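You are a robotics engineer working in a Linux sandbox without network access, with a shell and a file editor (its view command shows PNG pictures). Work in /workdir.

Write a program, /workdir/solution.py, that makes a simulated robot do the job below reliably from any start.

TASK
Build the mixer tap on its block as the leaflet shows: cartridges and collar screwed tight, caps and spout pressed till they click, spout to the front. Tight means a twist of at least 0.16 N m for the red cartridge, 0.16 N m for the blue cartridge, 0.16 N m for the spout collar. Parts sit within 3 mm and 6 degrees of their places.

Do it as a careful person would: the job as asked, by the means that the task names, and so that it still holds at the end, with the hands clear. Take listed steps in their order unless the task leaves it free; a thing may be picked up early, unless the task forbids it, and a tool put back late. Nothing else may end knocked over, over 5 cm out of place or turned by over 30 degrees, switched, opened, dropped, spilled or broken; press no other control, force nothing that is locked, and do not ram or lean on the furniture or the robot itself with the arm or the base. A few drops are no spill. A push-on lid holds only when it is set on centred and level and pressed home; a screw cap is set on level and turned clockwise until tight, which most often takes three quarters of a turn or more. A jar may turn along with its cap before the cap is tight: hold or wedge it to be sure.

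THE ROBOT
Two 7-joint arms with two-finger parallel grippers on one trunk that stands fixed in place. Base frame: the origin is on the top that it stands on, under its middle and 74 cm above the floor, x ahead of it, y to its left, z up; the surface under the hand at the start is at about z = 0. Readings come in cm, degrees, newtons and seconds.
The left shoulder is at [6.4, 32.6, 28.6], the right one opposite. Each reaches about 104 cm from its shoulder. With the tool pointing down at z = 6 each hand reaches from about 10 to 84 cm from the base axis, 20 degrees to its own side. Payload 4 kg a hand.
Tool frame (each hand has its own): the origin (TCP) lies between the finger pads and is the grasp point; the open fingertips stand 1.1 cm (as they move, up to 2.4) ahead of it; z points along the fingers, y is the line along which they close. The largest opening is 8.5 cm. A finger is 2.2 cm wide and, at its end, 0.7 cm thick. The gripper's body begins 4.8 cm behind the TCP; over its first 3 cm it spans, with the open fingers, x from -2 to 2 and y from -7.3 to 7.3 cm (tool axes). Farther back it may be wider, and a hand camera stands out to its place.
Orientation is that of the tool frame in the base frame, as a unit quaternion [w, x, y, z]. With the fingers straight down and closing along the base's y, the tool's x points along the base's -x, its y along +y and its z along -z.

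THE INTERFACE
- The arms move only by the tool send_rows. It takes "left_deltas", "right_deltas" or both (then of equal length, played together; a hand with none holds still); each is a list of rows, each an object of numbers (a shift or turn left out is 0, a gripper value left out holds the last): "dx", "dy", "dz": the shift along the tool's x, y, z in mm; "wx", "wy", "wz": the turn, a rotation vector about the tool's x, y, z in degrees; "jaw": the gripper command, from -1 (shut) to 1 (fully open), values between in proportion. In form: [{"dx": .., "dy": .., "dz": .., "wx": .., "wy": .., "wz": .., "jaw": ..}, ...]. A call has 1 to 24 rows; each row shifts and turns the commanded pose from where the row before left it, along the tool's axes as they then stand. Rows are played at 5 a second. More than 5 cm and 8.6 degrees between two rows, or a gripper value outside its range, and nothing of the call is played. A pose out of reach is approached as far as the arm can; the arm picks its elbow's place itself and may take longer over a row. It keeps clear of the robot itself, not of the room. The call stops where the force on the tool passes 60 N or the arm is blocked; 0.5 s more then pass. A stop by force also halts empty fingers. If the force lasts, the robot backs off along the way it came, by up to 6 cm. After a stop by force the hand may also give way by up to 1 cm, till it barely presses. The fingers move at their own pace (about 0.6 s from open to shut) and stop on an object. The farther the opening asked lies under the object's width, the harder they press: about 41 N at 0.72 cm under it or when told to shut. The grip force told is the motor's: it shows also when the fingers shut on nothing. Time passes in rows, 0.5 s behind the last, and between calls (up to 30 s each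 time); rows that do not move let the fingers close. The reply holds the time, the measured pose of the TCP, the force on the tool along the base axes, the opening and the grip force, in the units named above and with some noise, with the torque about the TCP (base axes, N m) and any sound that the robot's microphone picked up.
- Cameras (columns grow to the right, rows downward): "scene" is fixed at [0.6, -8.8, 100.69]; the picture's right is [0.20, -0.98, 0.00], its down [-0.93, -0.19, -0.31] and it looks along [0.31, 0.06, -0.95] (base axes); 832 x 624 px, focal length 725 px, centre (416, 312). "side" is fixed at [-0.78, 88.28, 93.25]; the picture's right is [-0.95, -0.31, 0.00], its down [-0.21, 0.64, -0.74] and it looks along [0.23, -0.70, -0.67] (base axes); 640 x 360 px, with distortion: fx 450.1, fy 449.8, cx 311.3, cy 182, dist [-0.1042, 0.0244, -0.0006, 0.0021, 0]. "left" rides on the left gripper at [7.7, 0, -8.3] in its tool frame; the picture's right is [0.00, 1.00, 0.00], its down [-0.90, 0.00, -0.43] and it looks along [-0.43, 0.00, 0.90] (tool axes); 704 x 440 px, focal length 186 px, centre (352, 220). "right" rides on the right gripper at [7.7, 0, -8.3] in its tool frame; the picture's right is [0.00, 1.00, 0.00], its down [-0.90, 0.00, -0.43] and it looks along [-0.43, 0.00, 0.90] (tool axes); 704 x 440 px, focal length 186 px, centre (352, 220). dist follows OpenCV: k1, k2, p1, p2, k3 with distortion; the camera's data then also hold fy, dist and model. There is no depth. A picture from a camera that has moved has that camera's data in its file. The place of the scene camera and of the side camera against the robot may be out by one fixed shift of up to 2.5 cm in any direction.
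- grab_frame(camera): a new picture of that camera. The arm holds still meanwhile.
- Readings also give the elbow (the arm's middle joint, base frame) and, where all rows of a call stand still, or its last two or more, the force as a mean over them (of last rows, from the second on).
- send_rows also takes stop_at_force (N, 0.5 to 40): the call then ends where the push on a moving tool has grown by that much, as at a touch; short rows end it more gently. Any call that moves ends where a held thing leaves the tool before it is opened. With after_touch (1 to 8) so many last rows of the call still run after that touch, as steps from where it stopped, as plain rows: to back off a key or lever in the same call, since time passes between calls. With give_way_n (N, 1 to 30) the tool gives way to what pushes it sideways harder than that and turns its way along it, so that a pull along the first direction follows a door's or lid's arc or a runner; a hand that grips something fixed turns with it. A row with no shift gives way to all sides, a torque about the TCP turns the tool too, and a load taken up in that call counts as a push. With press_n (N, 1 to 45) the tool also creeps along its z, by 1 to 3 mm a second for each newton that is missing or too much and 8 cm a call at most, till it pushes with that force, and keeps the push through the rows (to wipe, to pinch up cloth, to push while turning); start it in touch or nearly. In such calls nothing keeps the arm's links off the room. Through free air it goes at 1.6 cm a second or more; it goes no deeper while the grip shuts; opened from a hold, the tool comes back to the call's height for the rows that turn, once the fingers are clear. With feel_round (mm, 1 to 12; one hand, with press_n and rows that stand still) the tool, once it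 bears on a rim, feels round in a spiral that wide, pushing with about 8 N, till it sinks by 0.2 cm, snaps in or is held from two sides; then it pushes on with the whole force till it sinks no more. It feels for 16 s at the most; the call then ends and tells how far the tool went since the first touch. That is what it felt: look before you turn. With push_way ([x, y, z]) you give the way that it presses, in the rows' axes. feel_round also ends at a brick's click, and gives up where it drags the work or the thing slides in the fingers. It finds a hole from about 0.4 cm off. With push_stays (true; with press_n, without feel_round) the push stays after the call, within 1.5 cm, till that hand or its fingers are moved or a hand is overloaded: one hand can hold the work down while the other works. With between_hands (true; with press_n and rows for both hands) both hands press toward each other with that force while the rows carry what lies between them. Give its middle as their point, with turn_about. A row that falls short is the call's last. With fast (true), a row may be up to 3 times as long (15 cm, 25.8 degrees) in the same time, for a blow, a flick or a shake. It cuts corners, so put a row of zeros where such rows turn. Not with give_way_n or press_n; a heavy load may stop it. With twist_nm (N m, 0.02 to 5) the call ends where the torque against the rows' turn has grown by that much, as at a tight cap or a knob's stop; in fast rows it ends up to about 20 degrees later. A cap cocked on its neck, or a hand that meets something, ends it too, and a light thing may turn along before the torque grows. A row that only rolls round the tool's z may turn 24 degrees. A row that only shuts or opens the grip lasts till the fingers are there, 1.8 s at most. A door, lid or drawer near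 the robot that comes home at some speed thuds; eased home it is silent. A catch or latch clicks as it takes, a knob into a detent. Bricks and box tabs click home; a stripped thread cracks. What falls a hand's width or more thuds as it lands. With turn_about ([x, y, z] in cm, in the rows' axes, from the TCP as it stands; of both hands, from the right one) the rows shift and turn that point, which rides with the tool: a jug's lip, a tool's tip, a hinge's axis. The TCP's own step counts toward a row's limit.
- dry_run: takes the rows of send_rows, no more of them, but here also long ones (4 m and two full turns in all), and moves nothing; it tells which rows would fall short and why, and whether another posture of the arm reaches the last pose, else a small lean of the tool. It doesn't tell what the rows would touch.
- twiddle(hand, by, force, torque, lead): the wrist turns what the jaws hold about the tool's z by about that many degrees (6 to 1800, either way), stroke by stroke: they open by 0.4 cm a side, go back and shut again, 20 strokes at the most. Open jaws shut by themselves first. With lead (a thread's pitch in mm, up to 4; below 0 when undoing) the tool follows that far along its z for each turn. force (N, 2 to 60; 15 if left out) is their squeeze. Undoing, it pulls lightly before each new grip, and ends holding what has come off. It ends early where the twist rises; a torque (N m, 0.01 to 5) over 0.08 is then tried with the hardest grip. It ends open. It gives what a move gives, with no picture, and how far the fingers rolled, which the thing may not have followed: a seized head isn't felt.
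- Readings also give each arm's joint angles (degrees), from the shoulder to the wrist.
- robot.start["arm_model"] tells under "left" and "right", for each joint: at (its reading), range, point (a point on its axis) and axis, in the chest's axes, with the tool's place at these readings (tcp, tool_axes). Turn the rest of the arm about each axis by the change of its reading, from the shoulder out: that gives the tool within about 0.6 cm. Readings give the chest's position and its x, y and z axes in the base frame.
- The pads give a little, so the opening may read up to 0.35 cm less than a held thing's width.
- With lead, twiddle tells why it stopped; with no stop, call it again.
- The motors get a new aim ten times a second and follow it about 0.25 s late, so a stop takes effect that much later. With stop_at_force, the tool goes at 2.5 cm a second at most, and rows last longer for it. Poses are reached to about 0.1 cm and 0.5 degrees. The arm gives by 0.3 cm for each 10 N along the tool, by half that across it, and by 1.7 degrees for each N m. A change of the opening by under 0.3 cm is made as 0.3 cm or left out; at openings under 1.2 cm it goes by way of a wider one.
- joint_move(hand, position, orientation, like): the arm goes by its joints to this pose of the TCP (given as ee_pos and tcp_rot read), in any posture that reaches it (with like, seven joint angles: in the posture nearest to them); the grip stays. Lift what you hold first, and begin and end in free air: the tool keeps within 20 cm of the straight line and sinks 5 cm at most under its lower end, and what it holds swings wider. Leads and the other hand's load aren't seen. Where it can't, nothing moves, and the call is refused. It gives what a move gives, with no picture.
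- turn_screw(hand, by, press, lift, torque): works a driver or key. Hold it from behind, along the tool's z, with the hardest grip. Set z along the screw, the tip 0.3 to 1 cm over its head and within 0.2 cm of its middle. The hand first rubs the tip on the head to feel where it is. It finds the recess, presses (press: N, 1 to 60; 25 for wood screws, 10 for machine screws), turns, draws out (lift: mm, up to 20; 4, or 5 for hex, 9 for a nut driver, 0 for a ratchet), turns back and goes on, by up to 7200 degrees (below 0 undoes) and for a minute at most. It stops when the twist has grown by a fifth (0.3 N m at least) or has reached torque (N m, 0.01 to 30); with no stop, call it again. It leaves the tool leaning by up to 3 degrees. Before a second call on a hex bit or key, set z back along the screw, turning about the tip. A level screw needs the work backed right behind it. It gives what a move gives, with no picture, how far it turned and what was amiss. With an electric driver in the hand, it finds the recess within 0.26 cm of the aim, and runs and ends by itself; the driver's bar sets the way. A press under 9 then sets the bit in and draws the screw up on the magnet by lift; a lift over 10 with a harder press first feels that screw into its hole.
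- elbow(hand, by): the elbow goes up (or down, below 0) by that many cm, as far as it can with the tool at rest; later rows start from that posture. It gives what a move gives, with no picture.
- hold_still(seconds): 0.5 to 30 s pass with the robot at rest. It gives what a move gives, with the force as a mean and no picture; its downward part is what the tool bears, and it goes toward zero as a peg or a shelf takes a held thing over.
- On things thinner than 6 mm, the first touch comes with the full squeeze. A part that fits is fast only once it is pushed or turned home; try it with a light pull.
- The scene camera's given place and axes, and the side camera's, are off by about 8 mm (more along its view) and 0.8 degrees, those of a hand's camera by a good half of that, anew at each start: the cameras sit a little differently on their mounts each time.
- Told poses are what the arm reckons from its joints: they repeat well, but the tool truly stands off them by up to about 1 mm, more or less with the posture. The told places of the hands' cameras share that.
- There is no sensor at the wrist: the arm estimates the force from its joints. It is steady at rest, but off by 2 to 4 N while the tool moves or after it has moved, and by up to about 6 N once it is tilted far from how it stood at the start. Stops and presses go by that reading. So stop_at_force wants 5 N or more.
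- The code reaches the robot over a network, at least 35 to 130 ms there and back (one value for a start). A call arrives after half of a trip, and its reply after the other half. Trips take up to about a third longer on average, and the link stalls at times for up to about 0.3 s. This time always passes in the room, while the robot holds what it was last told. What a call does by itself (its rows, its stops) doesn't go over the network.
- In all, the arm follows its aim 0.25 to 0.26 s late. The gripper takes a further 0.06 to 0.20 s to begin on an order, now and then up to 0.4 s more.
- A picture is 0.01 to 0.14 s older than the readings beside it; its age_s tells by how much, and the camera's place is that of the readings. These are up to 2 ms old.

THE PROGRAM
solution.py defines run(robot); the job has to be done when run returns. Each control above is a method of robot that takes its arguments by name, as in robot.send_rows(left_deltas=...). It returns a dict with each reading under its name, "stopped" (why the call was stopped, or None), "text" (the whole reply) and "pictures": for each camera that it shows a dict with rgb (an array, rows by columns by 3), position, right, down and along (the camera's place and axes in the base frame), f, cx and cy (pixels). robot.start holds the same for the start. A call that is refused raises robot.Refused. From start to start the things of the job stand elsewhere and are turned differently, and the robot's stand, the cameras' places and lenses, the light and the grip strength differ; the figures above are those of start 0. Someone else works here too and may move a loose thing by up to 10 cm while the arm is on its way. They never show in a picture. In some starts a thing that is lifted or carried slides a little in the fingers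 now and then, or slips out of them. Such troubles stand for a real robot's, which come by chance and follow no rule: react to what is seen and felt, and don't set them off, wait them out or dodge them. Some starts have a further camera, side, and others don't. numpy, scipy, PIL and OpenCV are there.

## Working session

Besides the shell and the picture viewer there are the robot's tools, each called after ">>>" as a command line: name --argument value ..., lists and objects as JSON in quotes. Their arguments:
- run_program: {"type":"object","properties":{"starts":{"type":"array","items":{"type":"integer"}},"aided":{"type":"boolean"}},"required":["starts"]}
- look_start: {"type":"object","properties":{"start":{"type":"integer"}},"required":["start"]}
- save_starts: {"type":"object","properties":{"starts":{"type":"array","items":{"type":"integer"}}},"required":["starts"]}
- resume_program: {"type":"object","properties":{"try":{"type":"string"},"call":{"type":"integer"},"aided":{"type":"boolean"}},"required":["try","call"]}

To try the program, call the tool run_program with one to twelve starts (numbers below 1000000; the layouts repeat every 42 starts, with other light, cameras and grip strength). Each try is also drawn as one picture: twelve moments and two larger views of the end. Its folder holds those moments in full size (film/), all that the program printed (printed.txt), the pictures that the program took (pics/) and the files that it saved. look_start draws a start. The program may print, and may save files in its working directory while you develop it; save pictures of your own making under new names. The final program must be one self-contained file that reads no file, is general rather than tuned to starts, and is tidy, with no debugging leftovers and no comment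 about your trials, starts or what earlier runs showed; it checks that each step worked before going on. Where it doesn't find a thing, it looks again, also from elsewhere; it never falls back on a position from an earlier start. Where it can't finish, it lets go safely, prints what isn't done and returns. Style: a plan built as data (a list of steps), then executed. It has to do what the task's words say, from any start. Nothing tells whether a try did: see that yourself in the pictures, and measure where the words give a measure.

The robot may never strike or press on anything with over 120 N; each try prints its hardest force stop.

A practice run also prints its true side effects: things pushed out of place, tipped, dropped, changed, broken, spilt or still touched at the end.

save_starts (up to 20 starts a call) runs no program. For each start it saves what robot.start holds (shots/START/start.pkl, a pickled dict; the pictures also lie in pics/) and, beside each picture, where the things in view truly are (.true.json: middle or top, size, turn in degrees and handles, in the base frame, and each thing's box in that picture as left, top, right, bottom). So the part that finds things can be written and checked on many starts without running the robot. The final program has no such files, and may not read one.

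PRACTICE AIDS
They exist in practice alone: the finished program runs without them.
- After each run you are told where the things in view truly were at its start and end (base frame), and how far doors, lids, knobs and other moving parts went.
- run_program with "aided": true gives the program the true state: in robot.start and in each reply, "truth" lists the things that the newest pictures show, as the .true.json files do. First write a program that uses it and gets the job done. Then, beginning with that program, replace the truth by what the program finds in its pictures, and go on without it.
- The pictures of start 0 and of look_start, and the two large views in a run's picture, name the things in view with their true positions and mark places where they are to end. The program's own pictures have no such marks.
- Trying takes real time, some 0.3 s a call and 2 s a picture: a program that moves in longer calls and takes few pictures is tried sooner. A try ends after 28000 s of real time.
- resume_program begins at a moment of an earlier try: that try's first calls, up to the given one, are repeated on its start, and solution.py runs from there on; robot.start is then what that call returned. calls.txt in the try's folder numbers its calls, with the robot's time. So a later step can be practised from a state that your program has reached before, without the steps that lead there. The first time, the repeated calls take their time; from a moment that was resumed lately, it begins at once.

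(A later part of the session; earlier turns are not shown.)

```bash
cd /workdir && cat src/j_fit.py src/k_plan.py
```

```text
# ----------------------------------------------------------------------------------------------
# Fitting parts
# ----------------------------------------------------------------------------------------------

LEAD, TIGHT = 1.5, 0.35     # the threads' pitch in mm, and the twist in N m that they are given
FORCES = (8, 18, 28, 37, 45, 52)


@dataclass
class Step:
    part: str
    socket: str
    fit: callable
    enter: float          # the height of the part's foot as it first meets what it goes into or onto,
    rests: float          # when it has gone as far as it goes by itself,
    home: float           # and when it is in place
    spins: tuple = ANY    # the turns against the block in which it may end
    pitches: tuple = (0,)

    def __str__(self):
        return f"{self.part} ({self.socket} socket)"

    @property
    def kind(self):
        return KINDS[self.part]

    @property
    def top(self):
        """The height at which the fingertips bear on the fitted part, or on the rim above it."""
        return max(self.home + (2.72 if self.kind.pieces is CARTRIDGE else self.kind.height), SOCKETS[self.socket][2])

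    def place(self, arm, spin, z):
        return arm.block @ Pose(at_height(SOCKETS[self.socket], z), turn(UP, spin))

    def deepest(self, hold):
        """How low the part's foot can be brought before the fingertips would meet the socket's rim."""
        tips = hold.inverse()([[x, 0, tip_reach(self.kind.width)] for x in (-1.1, 1.1)])[:, 2].min()
        return max(self.home, SOCKETS[self.socket][2] + 0.1 - tips) if self.kind.width < 3.4 else self.home


def seats(bench, arm, step, hold):
    """The turns in which the arm has room to fit a part so held. For a thread: the turns of a whole stroke, in order."""
    low, balls, rim = step.deepest(hold), hand_balls(step.kind.width + 2), arm.block(SOCKETS[step.socket])
    solids = [solid for solid in bench.solids(arm) if isinstance(solid, Slab) or not around(rim, 3)(solid.frame.p)]
    tools = [step.place(arm, spin, low) @ hold.inverse() for spin in step.spins]
    found = []
    for spin, tool, room in zip(step.spins, tools, hand_gaps(tools, balls, near(solids, rim, 40))):
        angles = arm.posture(tool)
        if angles is None or angles[2] and step.fit is screw_on:
            continue
        if (room > 0.3 and arm.posture(tool.shifted((step.enter - low + 7) * UP)) is not None
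                and gaps(arm_balls(arm, angles, WRIST), solids).min() > 1):
            found.append((angles[6], spin, room))
    if step.fit is not screw_on:
        return [spin for roll, spin, room in sorted(found, key=lambda seat: abs(seat[0] - arm.angles[6]) / 90 + abs(seat[0]) / 120 - min(seat[2], 2))]
    found.sort()
    strokes = [found[k:k + count] for count in range(16, 5, -1) for k in range(len(found) - count + 1)
               if found[k + count - 1][0] - found[k][0] < 10 * count - 5]
    return [spin for _, spin, _ in min(strokes, key=lambda stroke: abs(stroke[0][0] + stroke[-1][0]) - 400 * len(stroke), default=[])]


def check_hold(arm, view):
    """Sees that the part still sits between the fingers as it was taken."""
    kind, pose, (x, y, _) = arm.load.kind, view.tool @ arm.hold, view.tool.R.T
    places, shifts = pose.p - np.outer(np.arange(0, min(kind.height, 3.5), 0.25), UP), np.outer(np.arange(-1.2, 1.21, 0.04), x)
    scores = scan(kind.pieces, [view], places, np.tile(pose.R, (len(places), 1, 1)), shifts, spacing=0.15)
    scores[0, norm(shifts) < 0.25] *= 1.5
    slid, cell = np.unravel_index(scores.argmax(), scores.shape)
    found = refine(kind.pieces, Pose(places[slid] + shifts[cell], pose.R), [view], [[*0.15 * x, 0, 0, 0], [*0.03 * y, 0, 0, 0], [0, 0, 0, *y]])
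    if slid or norm(found.p - pose.p) > 0.27 or agreement(kind.pieces, found, [view]) < 0.13:
        raise Trouble(f"the {kind.name} has slid in the fingers")


def check_socket(bench, arm, step, view):
    """Follows the block, which may have crept under the work on it or been moved."""
    fitted = [piece for part in bench.parts if part.fitted for piece in part.pieces]
    screens = placed(arm.load.kind.pieces, view.tool @ arm.hold) + placed(BODY[1:2], arm.block) + fitted
    block = refine(MARKS, arm.block, [view], (0.2, 0.2, 0, 0, 0, 0.3), screens)
    if agreement(MARKS, block, [view], screens) < 0.25 or norm(block.p - arm.block.p) > 0.35:
        bench.follow_block(arm)
        return False
    rim = offset(*arm.block(SOCKETS[step.socket]))
    if not near(fitted, rim.p + 0.2 * UP, 0.4):
        found = refine([RINGS[step.socket]], rim, [view], (0.2, 0.2, 0, 0, 0, 0), screens, spacing=0.1)
        arm.block = arm.block.shifted(0.5 * (found.p - rim.p))
    return True


def line_up(bench, arm, step):
    """Brings the part to just over its place, and returns the turns that suit it."""
    for _ in range(3):
        spins = seats(bench, arm, step, arm.hold)
        if not spins:
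            break
        bench.go(arm, step.place(arm, spins[0], step.enter + 3) @ arm.hold.inverse())
        view = arm.look()
        if step.kind is not SPOUT:
            check_hold(arm, view)
        if check_socket(bench, arm, step, view):
            unhindered(arm.home_in(step.place(arm, spins[0], step.enter + 0.5) @ arm.hold.inverse()))
            return spins
    raise Trouble(f"the {step.part} can't be brought over its place")


def leave(arm, step, spin):
    let_go(arm, step.place(arm, spin, step.home), fitted=True)


def press_top(arm, step, forces, enough=None, tips=1.2):
    """Presses on the fitted part with the fingertips, harder each time till that is enough; tells whether the part is down."""
    def excess():
        return arm.pose.p[2] - tip_reach(tips) - step.top

    arm.jaws(tips)
    over = at_height(arm.block(SOCKETS[step.socket]), step.top + tip_reach(tips) + step.rests - step.home + 1.5)
    arm.home_in(Pose(over, swing(arm.aim.axis, -UP) @ arm.aim.R))
    arm.feel_down(excess() + 0.4, 0.25)
    for force in forces if excess() > -0.3 else ():
        arm.press(force)
        if enough() if enough else excess() < 0.08:
            break
    down = -0.3 < excess() < 0.2
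    arm.rise(4)
    return down


def lies_in_bore(bench, arm, step):
    """Whether the step's part shows at its depth in the socket. The look also pins the socket down."""
    rim = arm.block(SOCKETS[step.socket])
    views = [view for side in (-2.4, 2.4) for view in bench.look_from([arm], rim + side * arm.block.R[:, 1] + 11 * UP, rim, (0, -15, -30))]
    ring = refine([RINGS[step.socket]], offset(*rim), views, (0.2, 0.2, 0.1, 0, 0, 0), spacing=0.1)
    screens, arm.block = placed([RINGS[step.socket]], ring), arm.block.shifted(0.8 * at_height(ring.p - rim, 0))
    pose = refine(step.kind.pieces, ring.shifted((step.home - rim[2]) * UP), views, (0.1, 0.1, 0.05, 0, 0, 0), screens, (2, 1.5, 1))
    coloured = step.kind.paint in HUES
    return paint_score(step.kind, pose, views, screens) > 0 if coloured else agreement(step.kind.pieces, pose, views, screens) > 0.27


def settles(bench, arm, step):
    """Whether the step's part lies in the bore, if need be after a tap on the mouth."""
    if lies_in_bore(bench, arm, step):
        return True
    hold = straight_hold(step.kind)
    for spin in seats(bench, arm, step, hold)[:1]:
        bench.go(arm, step.place(arm, spin, step.enter + 3) @ hold.inverse())
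        press_top(arm, step, FORCES[:2], tips=step.kind.width - 1.3)
    return lies_in_bore(bench, arm, step)


def enters(arm, step, spin):
    """Lowers the part into the mouth bit by bit and keeps it centred; tells whether it gets there without bearing on the rim."""
    forces = []
    for z in (step.enter + 0.28, *np.linspace(step.enter + 0.12, max(step.deepest(arm.hold), step.enter - 0.27), 6)):
        goal = step.place(arm, spin, z) @ arm.hold.inverse()
        unhindered(arm.glide(Pose(at_height(arm.aim.p + 0.5 * (goal.p - arm.pose.p), goal.p[2]), goal.R)))
        forces.append(arm.read("contact_force")[2])
        if forces[-1] > max(forces[:3]) + 1.6:
            return False
    return True


def drop_in(bench, arm, step):
    """Starts the part in the bore and lets it sink. It would cock if let go on the rim, so one that stays up is lifted off again."""
    spin, part = line_up(bench, arm, step)[0], arm.load
    if not enters(arm, step, spin):
        raise Trouble(f"the {step.part} does not go into the bore")
    arm.jaws(step.kind.width + 0.8)
    arm.shut_on(step.kind)
    if arm.gripping:
        raise Trouble(f"the {step.part} has stayed on the rim")
    leave(arm, step, spin)
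    if not settles(bench, arm, step):
        bench.parts.remove(part)
        raise (Trouble if turns_up(bench, step.kind, part.pose.p, SURE) else Lost)(f"the {step.part} does not lie in its socket")


def press_on(bench, arm, step):
    spin = line_up(bench, arm, step)[0]
    lower_to(arm, step.rests - 0.05, 0.35)
    leave(arm, step, spin)
    if not press_top(arm, step, FORCES):
        raise Lost(f"the {step.part} does not go home")


def click_on(bench, arm, step):
    def clicked():
        return arm.link.clicks > clicks

    spin, clicks = line_up(bench, arm, step)[0], arm.link.clicks
    if step.kind is SPOUT:
        stem_in(arm, step.enter - 0.45)
    lower_to(arm, step.home, step.rests - step.home + 0.3)
    for force in FORCES if step.kind is SPOUT else FORCES[1:2]:
        if not clicked():
            arm.press(force)
    leave(arm, step, spin)
    if not clicked() and step.kind is not SPOUT:
        press_top(arm, step, FORCES[2:], clicked)
    if not clicked():
        raise Lost(f"the {step.part} has not clicked")


def screw_on(bench, arm, step):
    """Turns the part down stroke by stroke, till a fresh grip too finds it tight."""
    spins = line_up(bench, arm, step)
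    lower_to(arm, step.home, step.rests - step.home + 0.2)
    start, stroke, tight = arm.aim, 10 * (len(spins) - 1), 0
    for _ in range(2200 // stroke):
        reply = arm.finish(arm.link.call("twiddle", hand=arm.side, by=stroke, torque=TIGHT, lead=LEAD))
        tight = tight + 1 if "torque asked" in reply["text"] else 0
        arm.roll(wrap(bearing(arm.aim.R[:, 0]) - bearing(start.R[:, 0]) + 90) - 90)
        arm.glide(Pose(at_height(start.p, arm.aim.p[2]), start.R))
        if tight == 2:
            break
    leave(arm, step, 0)
    if tight < 2 or not press_top(arm, step, FORCES[:1]):
        raise Lost(f"the {step.part} does not screw down")


# ----------------------------------------------------------------------------------------------
# The plan
# ----------------------------------------------------------------------------------------------

SQUARE, FRONT, SLIGHT, LEANING = (0, 90, 180, 270), (-90,), (0, 10, -10), (0, 10, -10, 20, -20)
PLAN = [
    Step("inlet filter", "red", drop_in, 7.2, 4.0, 4.0, pitches=LEANING),
    Step("inlet filter", "blue", drop_in, 7.2, 4.0, 4.0, pitches=LEANING),
    Step("valve seal", "red", drop_in, 7.2, 5.2, 5.2, pitches=SLIGHT),
    Step("valve seal", "blue", drop_in, 7.2, 5.2, 5.2, pitches=SLIGHT),
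    Step("red cartridge", "red", screw_on, 7.2, 6.75, 6.35),
    Step("blue cartridge", "blue", screw_on, 7.2, 6.75, 6.35),
    Step("chrome shroud", "red", press_on, 12.2, 4.0, 4.0),
    Step("chrome shroud", "blue", press_on, 12.2, 4.0, 4.0),
    Step("cross handle", "red", press_on, 12.2, 9.6, 9.6, SQUARE),
    Step("cross handle", "blue", press_on, 12.2, 9.6, 9.6, SQUARE),
    Step("red index cap", "red", click_on, 12.2, 11.6, 11.4),
    Step("blue index cap", "blue", click_on, 12.2, 11.6, 11.4),
    Step("spout seal", "spout", drop_in, 6.6, 4.0, 4.0, pitches=SLIGHT),
    Step("spout bush", "spout", press_on, 6.6, 6.25, 5.0),
    Step("spout collar", "spout", screw_on, 6.6, 5.85, 5.4),
    Step("spout", "spout", click_on, 7.3, 5.15, 4.0, FRONT, (0, 8, -8, 15, -15)),
]


def free_hands(bench):
    """After a mishap: sets down what is still held, and looks for what has fallen. Returns the arm and the place
    of a fall after which the part does not show."""
    for arm in bench.working:
        part, place = arm.load, arm.pose.p
        if part and arm.gripping:
            arm.rise(max(13.5 - foot(arm), 1) if part.kind is not SPOUT else max(9 - foot(arm), 1))
            set_down(bench, arm, bench.working)
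        elif part or arm.opening > NARROW + 0.3:
            arm.load = None
            if part:
                bench.parts.remove(part)
                arm.jaws(part.kind.width + 0.8)
            arm.rise(np.clip(CEILING - place[2], 1, 9))
            arm.jaws(NARROW)
            if part and not turns_up(bench, part.kind, place):
                return arm, place
    return None, None


def attempt(bench, step):
    """A part that has fallen over its socket may have landed on it or in it."""
    arm, place = free_hands(bench)
    if arm and around(place, 4)(bench.block(SOCKETS[step.socket])):
        if step.fit is drop_in:
            if settles(bench, arm, step):
                return bench.parts.append(Part(step.kind, step.place(arm, 0, step.home), fitted=True))
        elif retake(bench, arm, step, step.rests):
            return step.fit(bench, arm, step)
    step.fit(bench, fetch(bench, step), step)


def persist(what, action, *arguments):
    for tries_left in reversed(range(10)):
        try:
            return action(*arguments)
        except Trouble as trouble:
            if isinstance(trouble, Lost) or not tries_left:
                raise
            print(f"{what}: {trouble}; trying again")


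def run(robot):
    bench, to_do = Bench(robot), list(PLAN)
    try:
        bench.find_station()
        for arm in sorted(bench.arms, key=lambda arm: middle_of(bench.mats).inverse()(arm.shoulder)[0]):
            persist("getting ready", bench.make_ready, arm)
        for arm in bench.working:
            persist("viewing the block", bench.gauge, arm)
        persist("viewing the mats", survey, bench)
        while to_do:
            persist(to_do[0], attempt, bench, to_do[0])
            to_do.pop(0)
            bench.dead_ends.clear()
        print("The tap is built.")
    except Trouble as trouble:
        print(f"Stopped: {trouble}. Not done:", "; ".join(map(str, to_do)))
        with suppress(Trouble):
            persist("letting go", free_hands, bench)
    for arm in bench.working:
        with suppress(Trouble):
            bench.rest(arm)
```

```bash
cd /workdir && cat src/g_bench.py
```

```text
# ----------------------------------------------------------------------------------------------
# The bench: what is known of it, and safe ways to move and look over it
# ----------------------------------------------------------------------------------------------

CAMERA = np.array([7.7, 0.0, -8.3])
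CEILING = 27.0


class Bench:
    def __init__(self, robot):
        self.link = Link(robot)
        self.arms = [Arm(self.link, side) for side in ("left", "right")]
        self.working, self.parts, self.extras, self.blots = [], [], [], []
        self.grips_tried, self.dead_ends = [], []
        self.mats = self.block = self.leaflet = None
        self.dice = np.random.default_rng(0)

    @property
    def loose(self):
        return [part for part in self.parts if not part.held and not part.fitted]

    @property
    def surfaces(self):
        return [replace(MAT, frame=mat) for mat in self.mats] + placed(BODY[:2], self.block)

    @property
    def top(self):
        """The space over the station's stretch of the table."""
        return Slab((32, norm(self.mats[0].p - self.mats[1].p) / 2 + 27), -1.0, 20.0, middle_of(self.mats))

    def floor(self, place):
        return max([0.0] + [slab.high for slab in self.surfaces if slab.distance(at_height(place, slab.high - 0.01)) < 0])

    def solids(self, arm=None, but=None):
        """Everything that is in an arm's way. Another arm that works counts as being at its rest."""
        solids = fixtures(middle_of(self.mats), self.arms) + self.surfaces[:2] + placed(BODY, self.block) + [self.leaflet] + self.extras
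        solids += [piece for part in self.parts if part is not but and not part.held for piece in part.pieces]
        for other in self.arms:
            if arm and other is not arm:
                solids += arm_pieces(other, other.posture(self.resting_pose(other)) if other in self.working else other.angles)
        return solids

    def crowd(self):
        """The space in which a loose part may stand without having been seen there."""
        return [Slab(np.add(MAT.half, 11), 0.0, 6.5, mat) for mat in self.mats]

    def leeway(self):
        return [Slab((8.0, 2.8), 0.0, SPOUT.height, part.pose @ offset(5.2)) for part in self.parts if part.kind is SPOUT and not part.held]

    def hand(self, arm):
        balls = hand_balls(arm.opening)
        return np.vstack([balls, load_balls(placed(arm.load.kind.pieces, arm.hold))]) if arm.load else balls

    def by_distance(self, place):
        return sorted(self.working, key=lambda arm: norm((arm.shoulder - place)[:2]))

    # Moving

    def go(self, arm, goal):
        """Takes the tool to a pose while the other arm rests."""
        for other in self.working:
            if other is not arm:
                self.rest(other)
        self.travel(arm, goal)

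    def crossing(self, arm, start, angles, goal):
        """The lowest poses above a start and a goal between which a move by the joints is clear, or None.
        Only its ends may lie in the leeway beside the spout. It may stay as near to a tall thing as the start is."""
        hand, solids, ways = self.hand(arm), self.solids(arm) + self.crowd(), []
        tall = np.array([solid.corners()[:, 2].max() > 25 for solid in solids])
        slack = tall * np.maximum(1 - gaps(arm_balls(arm, angles, hand), solids), 0)
        for height in np.arange(min(start.p[2], goal.p[2], CEILING), CEILING + 6, 1.5):
            up, over = (Pose(at_height(pose.p, max(height, pose.p[2])), pose.R) for pose in (start, goal))
            first, last = angles if up.p[2] <= start.p[2] + 0.2 else arm.posture(up), arm.posture(over)
            if first is not None and last is not None:
                balls = sweep(arm, first, last, hand)
                steps = np.arange(len(balls))
                allowed = np.maximum(2.5 - 0.7 * np.minimum(steps, steps[::-1]), 0) * (height > 19)
                beside = [(room + allowed).min() for room in gaps(balls, self.leeway())]
                ways.append((min([*gaps(balls, solids).min(1) + slack, *beside]), up, over))
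                if ways[-1][0] > 1.8:
                    break
        gap, up, over = max(ways, key=lambda way: way[0], default=(0, None, None))
        return (up, over, goal) if gap > 0.7 else None

    def route(self, arm, goal):
        """One crossing to the goal, or else two, with the arm drawn in between them."""
        direct = self.crossing(arm, arm.aim, arm.angles, goal)
        if direct:
            return [direct]
        here, there = (bearing(pose.p - arm.shoulder) for pose in (arm.aim, goal))
        vias = [self.resting_pose(arm, away) for away in (there, here, (here + there) / 2)]
        vias += [Pose(at_height(arm.shoulder + 45 * heading(away), 24), pose.R) for away, pose in ((here, arm.aim), (there, goal))]
        for via in (via for via in vias if arm.posture(via) is not None):
            legs = [self.crossing(arm, arm.aim, arm.angles, via), self.crossing(arm, via, arm.posture(via), goal)]
            if all(legs):
                return legs
        self.dead_ends.append(goal)
        raise NoWay("there is no clear way")

    def travel(self, arm, goal):
        """Takes the tool to a pose in free air: straight up as far as needed, across by the joints, straight down."""
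        if arm.posture(goal) is None:
            raise NoWay("the place is out of reach")
        for up, over, end in self.route(arm, goal):
            if up.p[2] > arm.aim.p[2] + 0.2:
                unhindered(arm.glide(up))
            unhindered(arm.swing_to(over))
            if over.p[2] > end.p[2]:
                unhindered(arm.glide(end, 2.0))

    def resting_pose(self, arm, away=None):
        away = np.sign(arm.shoulder[1]) * 55 if away is None else away
        return Pose(at_height(arm.shoulder + 32 * heading(away), 24), tool_axes(away + 180))

    def rest(self, arm):
        goal = self.resting_pose(arm)
        if norm(arm.pose.p - goal.p) > 3:
            self.travel(arm, goal)

    def out_of_the_way(self, arm):
        """Postures in which the whole arm is beside the station, well above the table and off the wall."""
        station, hand, solids = middle_of(self.mats), self.hand(arm), self.solids(arm)
        for angles in (any_posture(arm, self.dice) for _ in range(500)):
            balls = arm_balls(arm, angles, hand)
            ahead, aside, height = station.inverse()(balls[:, :3]).T
            if np.abs(aside).min() > 60 and ahead.max() < 18 and height.min() > 20 and gaps(balls, solids).min() > 2.5:
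                yield angles

    def make_ready(self, arm):
        """Brings an arm that has room to work to its rest; one that stands too near the wall only gets out of the way."""
        works = middle_of(self.mats).inverse()(arm.shoulder)[0] < -10
        goals = [arm.posture(self.resting_pose(arm))] if works else list(self.out_of_the_way(arm))
        arm.jaws(NARROW)
        for angles in hops_to(arm, goals, self.hand(arm), self.solids(arm), self.dice):
            unhindered(arm.swing_to(arm.skeleton(angles)[2], angles))
        self.working += [arm] * bool(works)

    # Looking

    def vantages(self, arm, eye, target, pitches, roll):
        """Clear poses of the tool from which the camera, at this place or little above it, shows the target."""
        hand, solids = self.hand(arm), self.solids(arm) + self.crowd() + self.leeway()
        options = []
        for rise, (rank, pitch), yaw in itertools.product((0, 2, 4, 7, 10, 14), enumerate(pitches), range(0, 360, 20)):
            axes = tool_axes(yaw, pitch)
            pose = Pose(eye + rise * UP - axes @ CAMERA, axes)
            x, y, z = pose.inverse()(target) - CAMERA
            angles = arm.posture(pose) if pose.p[2] < CEILING and -0.4 < x / z < 0.25 and abs(y) < z else None
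            if angles is not None:
                options.append((rise + rank + abs(angles[6] - roll) / 30, pose, angles))
        for _, pose, angles in sorted(options, key=lambda option: option[0]):
            column = np.vstack([carried(hand, pose.shifted(rise * UP)) for rise in np.arange(0, max(20 - pose.p[2], 1), 4)])
            if gaps(np.vstack([column, arm_balls(arm, angles, hand)]), solids).min() > 1.9:
                yield pose

    def look_from(self, arms, eye, target=None, pitches=(0, -15, 15, -30), roll=None):
        """The views, one or none, that the first able arm takes from about this place."""
        target = at_height(eye, 0) if target is None else target
        for arm in arms:
            for pose in itertools.islice(self.vantages(arm, eye, target, pitches, arm.angles[6] if roll is None else roll), 3):
                with suppress(NoWay):
                    self.go(arm, pose)
                    return [arm.look()]
        return []

    def find_station(self):
        views = [View(self.link.call("grab_frame", camera="scene")["pictures"]["scene"])] + [arm.look() for arm in self.arms]
        _, self.mats = find_mats(views)
        _, self.block = find_block(views, self.mats)
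        self.leaflet = leaflet(middle_of(self.mats) @ offset(16), 27)
        self.extras = [Slab((21, 16), 0.0, high, mat) for mat, high in zip(self.mats, (7.5, 19.0))] + [Slab((15, 5), 0.0, 7.5, self.block)]

    def gauge(self, arm):
        """Views the sockets from all sides, to learn how this hand's camera sits and where this arm finds the block."""
        views = self.look_from([arm], at_height(self.block.p, 27), pitches=(15, 0, -15), roll=-130)
        self.block = seek_block(views, self.block, 4, 10)
        self.block = max((self.block, self.block @ level((0, 0), 180)), key=lambda block: label_score(block, views))
        for along, height, roll in ((-7, 19, -130), (4, 21, -45), (7, 19, 45), (-4, 22, 130)):
            eye = self.block([along, 0, height])
            outward = unit(at_height(eye - arm.shoulder, 0))
            views += self.look_from([arm], eye + 6 * turn(UP, -roll) @ outward, pitches=(0, -12), roll=roll)
        arm.mount, self.block = calibrate(views, self.block)
        arm.block = self.block

    def follow_block(self, arm):
        """Finds the block again after it has been moved, and with it the parts that are fitted to it."""
        views = [view for along in (-6, 6) for view in self.look_from([arm], self.block([along, 0, 29]))]
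        block = seek_block(views, self.block, 11, 40)
        if agreement(MARKS, block, views) < 0.25:
            raise Lost("the block is not to be seen")
        for part in self.parts:
            if part.fitted:
                part.pose = block @ self.block.inverse() @ part.pose
        self.block = block
        for each in self.working:
            each.block = block
```

```bash
cd /workdir && cat dev/base.py dev/ev.py dev/e24.py dev/e27.py dev/e28.py dev/sub.py | head -220
```

```text
import sys; sys.tracebacklimit=-4 and 12
import os, sys, json, pickle, time, glob
os.environ['OPENBLAS_NUM_THREADS']='1'
sys.path.insert(0,'/workdir/dev')
for _f in sorted(glob.glob('/workdir/src/*.py')):
    exec(compile(open(_f).read(),_f,'exec'))
from sheet import sheet
np.set_printoptions(precision=2,suppress=True,linewidth=200)
def load_views(run,pick=lambda d:True,mounts={}):
    out=[]
    for d in pickle.load(open(f'/workdir/runs/{run}/views.pkl','rb')):
        if not pick(d): continue
        d=dict(d); d['rgb']=cv2.imread(f"/workdir/data/{run}/{d['file']}")[...,::-1].copy()
        v=View(d,Pose(*d['tool']) if 'tool' in d else None,d.get('opening'),mounts.get(d['cam'])); v.meta={k:x for k,x in d.items() if k!='rgb'}; out.append(v)
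    return out
def draw(view,items,centre=None,half=60,zoom=4,gain=1.0,mask=True):
    im=np.clip(view.rgb[...,::-1].astype('f')*gain,0,255).astype(np.uint8)
    if mask: im[...,1][(view.free==0)&(cv2.dilate(view.free,np.ones((3,3)))>0)]=160
    c=np.round(view.project(centre)).astype(int) if centre is not None else np.array(im.shape[1::-1])//2
    hw=(half,half) if np.isscalar(half) else half
    o=c-hw
    M=np.float32([[zoom,0,-(o[0]-.5)*zoom-.5],[0,zoom,-(o[1]-.5)*zoom-.5]])
    im=cv2.warpAffine(im,M,(int(2*hw[0]*zoom),int(2*hw[1]*zoom)),flags=cv2.INTER_CUBIC)
    for k,(pieces,pose,*rest) in enumerate(items):
        _,uv,_,_=outline(pieces,pose,view,0.2,*rest)
        for p in uv@M[:,:2].T+M[:,2]:
            cv2.circle(im,(int(p[0]*8),int(p[1]*8)),7,[(0,255,0),(255,0,255),(0,255,255)][k%3],-1,cv2.LINE_AA,3)
    return im
def tru(run): return json.load(open(f'/workdir/runs/{run}/truth.json'))
from scipy.spatial import cKDTree
def at(x,y=0,z=0): return Pose(np.array([x,y,z],float),np.eye(3))
def vec_pose(v): return Pose(np.array(v[:3],float),cv2.Rodrigues(np.radians(np.array(v[3:6],float)))[0])
def icp(build,x0,reaches=(5,3,2,1.5,1.2),prior=None,quiet=False):
    """build(x) -> list of (pieces, pose, view); fits x to the edges"""
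    x=np.array(x0,float)
    for reach in reaches:
        obs=[]
        for pieces,pose,v in build(x):
            _,uv,n,w=outline(pieces,pose,v,0.15); o,c=edge_offsets(v,uv,n,reach); k=c>0.3
            obs.append((uv[k]+o[k,None]*n[k],n[k],np.sqrt(c*w)[k]))
        def res(x):
            r=[]
            for (pieces,pose,v),(p,pn,w) in zip(build(x),obs):
                _,uv,n,ww=(a[0] for a in outlines(pieces,v,pose.p[None],pose.R[None],0.1))
                uv,n=uv[ww>0],n[ww>0]
                if not len(p): continue
                i=cKDTree(np.c_[uv,3*doubled(n)]).query(np.c_[p,3*doubled(pn)])[1]
                d=((p-uv[i])*n[i]).sum(1)*np.sign((n[i]*pn).sum(1)); r.append(d*w)
            if prior is not None: r.append((x-x0)/prior)
            return np.concatenate(r)
        for it in range(2):
            r=res(x); J=np.stack([np.clip((res(x+e*0.02)-r)/0.02,-60,60) for e in np.eye(len(x))],1)
            w=1/(1+(r/(0.35*reach))**2)
            if prior is not None: w[-len(x):]=1
            x=x-np.linalg.solve((J.T*w)@J+1e-3*np.eye(len(x)),(J.T*w)@r)
        if not quiet: print(reach,'rms',np.sqrt(np.mean(np.minimum(r,2)**2)).round(3),'med',np.median(abs(r)).round(3),len(r))
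    return x
def survey(run,pick=lambda d:d['tag'].startswith(('low','high'))):
    I=pickle.load(open(f'/workdir/runs/{run}/info.pkl','rb'))
    V=load_views(run,pick,{c:Pose(*I[c][:2]) for c in ('left','right') if c in I})
    return V,[Pose(*m) for m in I['mats']],Pose(*I['right'][2:])
RUNS=['011_start0','011_start5']+[f'012_start{i}' for i in (1,6,8,11,14,19,28)]
def run_mounts(run):
    V=load_views(run,lambda d:d['tag']=='calib'); T=[t for t in tru(run) if t['name']=='mixer body'][0]; M={}
    f=f'/workdir/runs/{run}/mounts.pkl'
    if os.path.exists(f): return {c:Pose(*m) for c,m in pickle.load(open(f,'rb')).items()}
    for c in ('left','right'):
        W=[v for v in V if v.meta['cam']==c]
        if W: M[c]=calibrate(W,level(T['centre'],T['yaw']))[0]
    pickle.dump({c:(m.p,m.R) for c,m in M.items()},open(f,'wb')); return M
def tpose(t): return Pose(np.array([*t['centre'][:2],t['foot_top_z'][0]]),turn(UP,t['yaw']))
def info(run):
    I=pickle.load(open(f'/workdir/runs/{run}/info.pkl','rb'))
    return [Pose(*m) for m in I['mats']],Pose(*I['block']),{c:Pose(*m) for c,m in I['mounts'].items()},Pose(*I['spout'])
def metas(run): return pickle.load(open(f'/workdir/runs/{run}/views.pkl','rb'))
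def get_views(run,ns): ns=set(ns); return load_views(run,lambda d:d['n'] in ns,info(run)[2])
def groups(run,word):
    G=[]; last=None
    for d in metas(run):
        if d['tag'].startswith(word):
            if d['tag']!=last or word=='inspect' and len(G[-1])==3: G.append([])
            G[-1].append(d)
        last=d['tag']
    return G
def target(g):
    p=np.array([*map(float,g[0]['tag'].split()[1:]),2]); c=[t for t in g[-1]['truth'] if t['name'] in KINDS and norm((t['centre']-p)[:2])<1.5]
    return p,(c[0] if c and all(any(u['centre']==c[0]['centre'] for u in d['truth']) for d in g) else None)
R23=[f'023_start{i}' for i in (0,1,5,6,14,28)]
exec(open('/workdir/dev/base.py').read())
class _R:
    def __init__(s,i): s.start=pickle.load(open(f'/workdir/shots/{i%42}/start.pkl','rb'))
_B={}
def bench_for(run,T):
    if run not in _B:
        b=Bench(_R(int(run.split('start')[1]))); b.mats,b.block,_,sp=info(run); sp=find_spout(b.mats[1],get_views(run,[d["n"] for d in groups(run,"survey")[0][-6:]])); b.spm=sp.merit; sp=sp.pose; b.extras=placed([HOLDER],sp)+[placed([c],m)[0] for c,m in zip(CUPS,b.mats)]; b.sp=sp; b.working=b.arms
        b.leaflet=leaflet(find_leaflet(get_views(run,[d['n'] for d in groups(run,'survey')[0]]),middle_of(b.mats)),21.6); _B[run]=b
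    b=_B[run]; b.blots=[]; b.parts=[Part(SPOUT,b.sp)]+[Part(KINDS[t['name']],tpose(t),fitted=True) for t in T if t['name'] in KINDS and is_fit(b,t)]
    return b
def is_fit(b,t): return any(norm((b.block(s)-t['centre'])[:2])<1.5 for s in SOCKETS.values())
def truth_in(g):
    T=[]
    for d in reversed(g): T+=[t for t in d['truth'] if t['name'] in KINDS and not any(u['name']==t['name'] and norm(np.subtract(u['centre'],t['centre']))<1 for u in T)]
    return T
def cases(run):
    seen=set()
    for g in groups(run,'inspect'):
        p,t=target(g)
        if t and (t['name'],tuple(t['centre'])) not in seen and len(g)>1: seen.add((t['name'],tuple(t['centre']))); yield g,p,t
def short(n): return ''.join(w[:3] for w in n.replace('index ','').split()[-2:])
def report(b,T,region,V=None,only=None):
    P=[p for p in b.loose if region(p.middle) and p.kind is not SPOUT]; out=[]; bad=0
    for t in T:
        if is_fit(b,t): continue
        c=sorted((p for p in P if p.kind.name==t['name'] and norm(p.middle-t['centre'])<1.5),key=lambda p:norm(p.middle-t['centre'])); star='>'*(only is not None and t['centre']==only['centre'])
        if c:
            p=c[0]; P.remove(p); e=norm(p.middle-t['centre']); tt=min(t['tilt'],180-t['tilt']) if p.kind.reversible else t['tilt']; off=e>.25 or abs(p.tilt-tt)>6
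            out.append(f"{star}{short(t['name'])}{'*'*(t['tilt']>3)}{p.merit:.1f}"+(f" OFF(e{e:.2f} t{p.tilt:.0f}/{tt})" if off else '')); bad+=off
        elif region(np.array(t['centre'])): out.append(f"{star}MISS({short(t['name'])} t{t['tilt']})"); bad+=1
    return out+[f'EXTRA({short(p.kind.name)} {p.merit:.1f} t{p.tilt:.0f} {p.middle[:2].round(0)})' for p in P],bad+len(P)
def true_part(b,t,V):
    c=np.array(t['centre']); k=KINDS[t['name']]; V=best_views(V,c); S=near(backdrop(b),c,12)
    Rs=np.array([turn(heading(a),t['tilt'])@turn(UP,s) for a in range(0,360,6 if k.round else 30) for s in ((0,) if k.round else range(0,90,15))])
    sc=scan(k.pieces,V,c-Rs[:,:,2]*k.height/2,Rs,grid(.2,.1),S).max(1)
    F=[p for j in np.argsort(-sc)[:4] for p in settle(k,Pose(c-Rs[j][:,2]*k.height/2,Rs[j]),V,S,floors_about(b,c))]
    return max(F,key=lambda p:p.merit),sc.max()
def case(run,n):
    g=[g for g in groups(run,'inspect') if g[0]['n']==n][0]; p,t=target(g); T=truth_in(g); b=bench_for(run,T); V=get_views(run,[d['n'] for d in g])
    for v,s in itertools.product(V,b.surfaces[:3]): v.discount(s)
    return b,V,p,t,T
exec(open('/workdir/dev/ev.py').read())
ims=[]
for run in sorted(os.listdir('data')):
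    for g,p,t in cases(run):
        k=KINDS[t['name']]
        if not k.reversible and t['tilt']>150 or run=='037_start20' and 'cap' in k.name and t['tilt']<3 and g[0]['n']<640:
            b,V,p,t,T=case(run,g[0]['n']); c=np.array(t['centre']); out=[]
            for R in (np.eye(3),turn(X,180)):
                q=max(match_kind(k,[c],R[None],0.6,V,[],floors_about(b,c)),key=lambda p:p.merit); out.append(round(q.merit,2))
            print(run,g[0]['n'],k.name,t['tilt'],*out)
            ims.append(np.hstack([draw(v,[],c,22,5,1.3,False) for v in V[:3]]))
ims+=[0*ims[0]]*(len(ims)%2)
cv2.imwrite('dev/out/a.png',np.vstack([np.hstack(ims[k:k+2]) for k in range(0,len(ims),2)]))
exec(open('/workdir/dev/ev.py').read())
rng=np.random.default_rng(1)
for run in ('038_start11',):
    b=bench_for(run,[]); b.working=b.arms; sp=b.parts[0]
    for a in b.arms: a.block=b.block
    for name in ('blue index cap','spout collar','chrome shroud'):
      k=KINDS[name]
      for c in ([34,-33.5,0],[28.9,7,0],[20,-20,0],[45,15,0]):
        R=turn(X,180); c=np.array(c,float); p=Part(k,Pose(at_height(c,b.floor(c)+underside(k,R)+k.height/2),R)); b.parts=[sp,p]; t=time.time(); places=spare_places(b,p,b.arms)
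        P=[q for q in range(-170,181,10) if abs(abs(q)-180)<46]
        g0=best_grip(b,p,[140,-140],False,lambda a,h:True)
        g=best_grip(b,p,P,False,lambda a,h:landing(b,a,p,h,places,False))
        L=g and landing(b,g.arm,p,g.hold,places,False)
        print(name,round(p.pose.p[2],2),bool(g0),g and (g.arm.side,round(g.cost,1),round(angle_between(g.tool.axis,-UP)),round(angle_between(L.axis,-UP)),g.hold.p),round(time.time()-t,1))
exec(open('/workdir/dev/ev.py').read())
ims=[]
for run in ('038_start84','038_start8','038_start86','037_start18','034_start6'):
    for g in groups(run,'inspect'):
        p=np.array([*map(float,g[0]['tag'].split()[1:]),2]); T=truth_in(g); t=[t for t in T if 'cartr' in t['name'] and t['tilt']>30 and norm((t['centre']-p)[:2])<2]
        if t:
            t=t[0]; b,V,_,_,T=case(run,g[0]['n']); q,s=true_part(b,t,V); print(run,g[0]['n'],t['centre'],t['tilt'],round(q.merit,2),round(q.tilt),q.middle,round(s,2),round(paint_score(q.kind,q.pose,V),2),floors_about(b,q.middle))
            ims.append(np.hstack([draw(v,[(q.kind.pieces,q.pose)] if k else [],q.middle,48,2.6,1.3,False) for k,v in enumerate(V[:3])])); break
cv2.imwrite('dev/out/a.png',np.vstack([np.hstack(ims[k:k+2]) for k in (0,2)]))
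def sub(f,a,b):
    f='/workdir/src/'+f+'.py' if '/' not in f else f
    s=open(f).read(); assert s.count(a)==1,(f,s.count(a),a[:80]); open(f,'w').write(s.replace(a,b))
def redef(f,name,text):
    """replaces a top-level def/class (or a method, if text is indented)"""
    import re
    f='/workdir/src/'+f+'.py'; s=open(f).read(); ind=re.match(r' *',text).group() if text else ''
    m=re.search(rf'^{ind}(def|class) {name}\b.*?\n(?=\n*(?:{"|".join(" "*k+chr(92)+"S" for k in range(0,len(ind)+1,4))}|\Z))',s,re.S|re.M); assert m,name
    s=s[:m.start()]+(text.rstrip('\n')+'\n' if text else '')+(s[m.end():] if text else s[m.end():].lstrip('\n')); open(f,'w').write(s)
```

```bash
cd /workdir && cat dev/spy.py dev/stress.py dev/mk.sh dev/n.sh dev/keep.sh | head -190
```

```text
# ---- development only: logs against the truth ----
def _truth(): return next((v['truth'] for v in reversed(VIEWS) if v['truth']),None) or []
def _tnear(name,p,r=2.5):
    for v in reversed(VIEWS[-8:]):
        c=[t for t in v['truth'] or [] if (t['name']==name or name=='spout' and 'swan' in t['name']) and norm((np.array(t['centre'])-p)[:2])<r]
        if c: return min(c,key=lambda t:norm(np.array(t['centre'])-p))
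def _ts(t): return t and f"{t['centre']} tilt {t['tilt']} yaw {t['yaw']} z {t['foot_top_z']}"
def _wrap(name,before=None,after=None):
    f=globals()[name]
    def g(*a,**k):
        old=TAG[0]; x=before and before(*a,**k); t=time.process_time()
        try: r=f(*a,**k)
        except Trouble as e:
            if not hasattr(e,'logged'): log('TROUBLE in',name,':',e); e.logged=1
            raise
        finally: TAG[0]=old
        if after: after(r,x,time.process_time()-t,*a,**k)
        return r
    globals()[name]=g
def _tag(s): TAG[0]=s
def _stock(r,x,dt,bench,views,region,*a):
    T={}
    for v in VIEWS[-len(views):]:
        for t in v['truth'] or []:
            if t['name'] in KINDS: T[t['name'],tuple(np.round(np.array(t['centre'])/2))]=t
    P=[p for p in bench.loose if region(p.middle) and p.kind is not SPOUT]; out=[]
    for t in T.values():
        c=[p for p in P if p.kind.name==t['name'] and norm(p.middle-t['centre'])<1.2]
        if c:
            p=c[0]; P.remove(p); e=norm(p.middle-t['centre']); tt=min(t['tilt'],180-t['tilt']) if p.kind.reversible else t['tilt']
            out.append(f"{t['name'].split()[-1][:3]}{'*'*(t['tilt']>3)}{p.merit:.1f}"+(f" OFF(e{e:.2f} tilt {p.tilt:.0f}/{tt})" if e>.22 or abs(p.tilt-tt)>6 else ''))
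        elif region(np.array(t['centre'])) and not any(q.fitted and q.kind.name==t['name'] and norm(q.middle-t['centre'])<2 for q in bench.parts): out.append(f"MISS({t['name']} t{t['tilt']})")
    log('stock',VIEWS[-1]['n'],f'{dt:.0f}s',*out,*[f'EXTRA({p.kind.name} {p.merit:.1f} {p.middle.round(0)})' for p in P if T],'blots',len(bench.blots))
    if any(p.kind is SPOUT and p.tilt<3 for p in bench.parts): pickle.dump(dict(mats=[(m.p,m.R) for m in bench.mats],block=(bench.block.p,bench.block.R),mounts={a.side:(a.mount.p,a.mount.R) for a in bench.working},spout=[(p.pose.p,p.pose.R) for p in bench.parts if p.kind is SPOUT][0]),open('info.pkl','wb'))
_wrap('take_stock',None,_stock)
_wrap('survey',lambda b,*a:_tag('survey'),lambda r,x,dt,b,*a:log('SURVEYED spout',b.parts[0].pose.p,round(b.parts[0].merit,2),round(bearing(b.parts[0].pose.R[:,0])-bearing(b.mats[1].R[:,0])),f'{dt:.0f}s'))
_wrap('inspect',lambda b,p:_tag(f'inspect {p[0]:.1f} {p[1]:.1f}'))
_wrap('look_around',lambda b,p:(_tag(f'around {p[0]:.1f} {p[1]:.1f}'),log('LOOK AROUND',p)))
_wrap('view_mats',lambda b,a:(_tag('survey'),a and log('RESURVEY',a)))
_wrap('attempt',lambda b,s:log('STEP',s.part,s.socket,'t',LINK[0].readings['t'],'cpu',round(time.process_time())))
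_wrap('take',lambda b,p,g:(_tag('take '+p.kind.name),log('take',p.kind.name,g.arm.side,p.middle,'tilt',round(p.tilt),'tool',round(angle_between(g.tool.axis,-UP)),'hold',g.hold.p,'cost',round(g.cost,1),'| true',_ts(_tnear(p.kind.name,p.middle)))))
_wrap('sighted',None,lambda r,x,dt,k,*a:log('  sighted',r[0][:2],round(r[1],2)))
_wrap('rearrange',lambda b,p,t:log('REARRANGE',p.kind.name))
_wrap('set_down',lambda b,a,t:log('SET DOWN',a.load.kind.name))
_wrap('line_up',lambda b,a,s:_tag('over '+s.part),lambda r,x,dt,b,a,s:log('  lined up; spins',len(r)))
def _hold0(a,v):
    t=_tnear(a.load.kind.name,(v.tool@a.hold)(a.load.kind.height/2*UP),7)
    return a.hold,t and (v.tool.inverse()(t['centre'])-a.hold(a.load.kind.height/2*UP),t['tilt'])
_wrap('check_hold',lambda a,v:(_hold0(a,v),log('  true in hand',_hold0(a,v)[1]))[0],lambda r,x,dt,a,v:_last[0]<.25 and log('  in hand agree',round(_last[0],2)))
_wrap('check_socket',lambda b,a,s,v:a.block.p,lambda r,x,dt,b,a,s,v:(norm(a.block.p-x)>.04 or not r) and log('  socket',r,(a.block.p-x)[:2],round(_last[0],2)))
_wrap('lower_to',None,lambda r,x,dt,a,*k:log('  lowered to',round(foot(a),2),'asked',round(k[0],2)))
_wrap('press_top',None,lambda r,x,dt,*a,**k:log('  pressed top',r))
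_wrap('pin_down',lambda b,p,v:_tag(f'pin {p.middle[0]:.1f} {p.middle[1]:.1f}'))
_wrap('locate_spout',lambda b:_tag('spout'),lambda r,x,dt,b:log('spout',r.pose.p,round(r.tilt,1),round(bearing(r.pose.R[:,0])-bearing(b.mats[1].R[:,0]),1),round(r.merit,2)))
_wrap('retake',lambda *a:log('RETAKE'))
_ag,_ps=agreement,paint_score; _last=[0]
def agreement(*a,**k): _last[0]=_ag(*a,**k); return _last[0]
def paint_score(*a,**k): _last[0]=_ps(*a,**k); return _last[0]
_wrap('lies_in_bore',lambda b,a,s:_tag('bore '+s.part+' '+s.socket),lambda r,x,dt,*a:log('  in bore',r,round(_last[0],2)))
def _after_fit(r,x,dt,b,a,s):
    TAG[0]='after '+s.part; a.look(); log('  FITTED',s.part,_ts(_tnear(s.part,a.block(SOCKETS[s.socket]),7 if s.part=='spout' else 2.5)),'socket',a.block(SOCKETS[s.socket])[:2])
for _f in {s.fit.__name__ for s in PLAN}: _wrap(_f,lambda b,a,s:_tag('fit '+s.part),_after_fit)
for _s in PLAN: _s.fit=globals()[_s.fit.__name__]
for _f in ('fetch','locate','free_hands'): _wrap(_f)
_run=run
def run(robot):
    json.dump(robot.start.get('truth'),open('truth.json','w'))
    try: _run(robot)
    except BaseException:
        import traceback; log('CRASH',traceback.format_exc()); print('CRASH')
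    log('END t',LINK[0].readings['t'],'cpu',round(time.process_time()))
_wrap('enters',None,lambda r,x,dt,a,s,sp:r or log('  touch',round(foot(a)-s.enter,2)))

# ---- development only: drops parts on purpose ----
DROP={'spout':1,'spout collar':1,'red index cap':1,'blue index cap':1,'cross handle':1,'blue cartridge':1,'spout bush':1}
_sw=Arm.swing_to; _rng=[None]
def _swing(arm,goal,angles=None):
    _rng[0]=_rng[0] or np.random.default_rng(int(abs(LINK[0].robot.start['right_ee_pos'][0])*100))
    if arm.load and DROP.get(arm.load.kind.name) and angles is None:
        DROP[arm.load.kind.name]-=1; q=arm.angles+_rng[0].uniform(0.1,0.7)*(arm.posture(goal)-arm.angles)
        _sw(arm,arm.skeleton(q)[2],q); arm.jaws(arm.opening+1.5); arm.jaws(arm.load.kind.width-0.8); log('TROUBLE in x : DROPPED',arm.pose.p)
        raise Trouble('dropped')
    return _sw(arm,goal,angles)
Arm.swing_to=_swing
_persist=persist
def persist(what,action,*a):
    try: return _persist(what,action,*a)
    except Trouble as e:
        if not isinstance(what,Step): raise
        print('GIVEN UP',what,e)
cd /workdir; cat src/*.py dev/logger.py "$@" > solution.py; python3 -c "import ast;ast.parse(open('solution.py').read())"
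# only the steps with something notable
cd /workdir; W=${W:-600} sh dev/d.sh "$@" | grep -v "^[a-z]* [a-z]* [0-9]*:; take [lr] \(p[0-9]* \)\?c[0-9.]*; \(bore 0.[3-9][0-9]*; \|low [0-9.]*; \)OK z[0-9.]*; $" | sed 's/SET DOWN [a-z]* [a-z]*/SD/g;s/REARRANGE [a-z]* [a-z]*/RE/g;s/socket True/sock/g;s/FITTED spout None socket \[[^]]*\]//' | grep -v "^[a-z]* [a-z]* [0-9]*:; \(RE; take [lr] [tp0-9 ]*c[0-9.]*; SD; \)*take [lr] \(p[0-9]* \)\?c[0-9.]*; \(sock [^;]*; \)\?\(bore 0.[3-9][0-9]*; \|low [0-9.]*; \)OK z[0-9.]*; $"
cd /workdir; for r in "$@"; do mkdir -p data/$r; cp -l runs/$r/pics/*t.png runs/$r/pics/*scene.png data/$r/ 2>/dev/null; done; du -sh data
```

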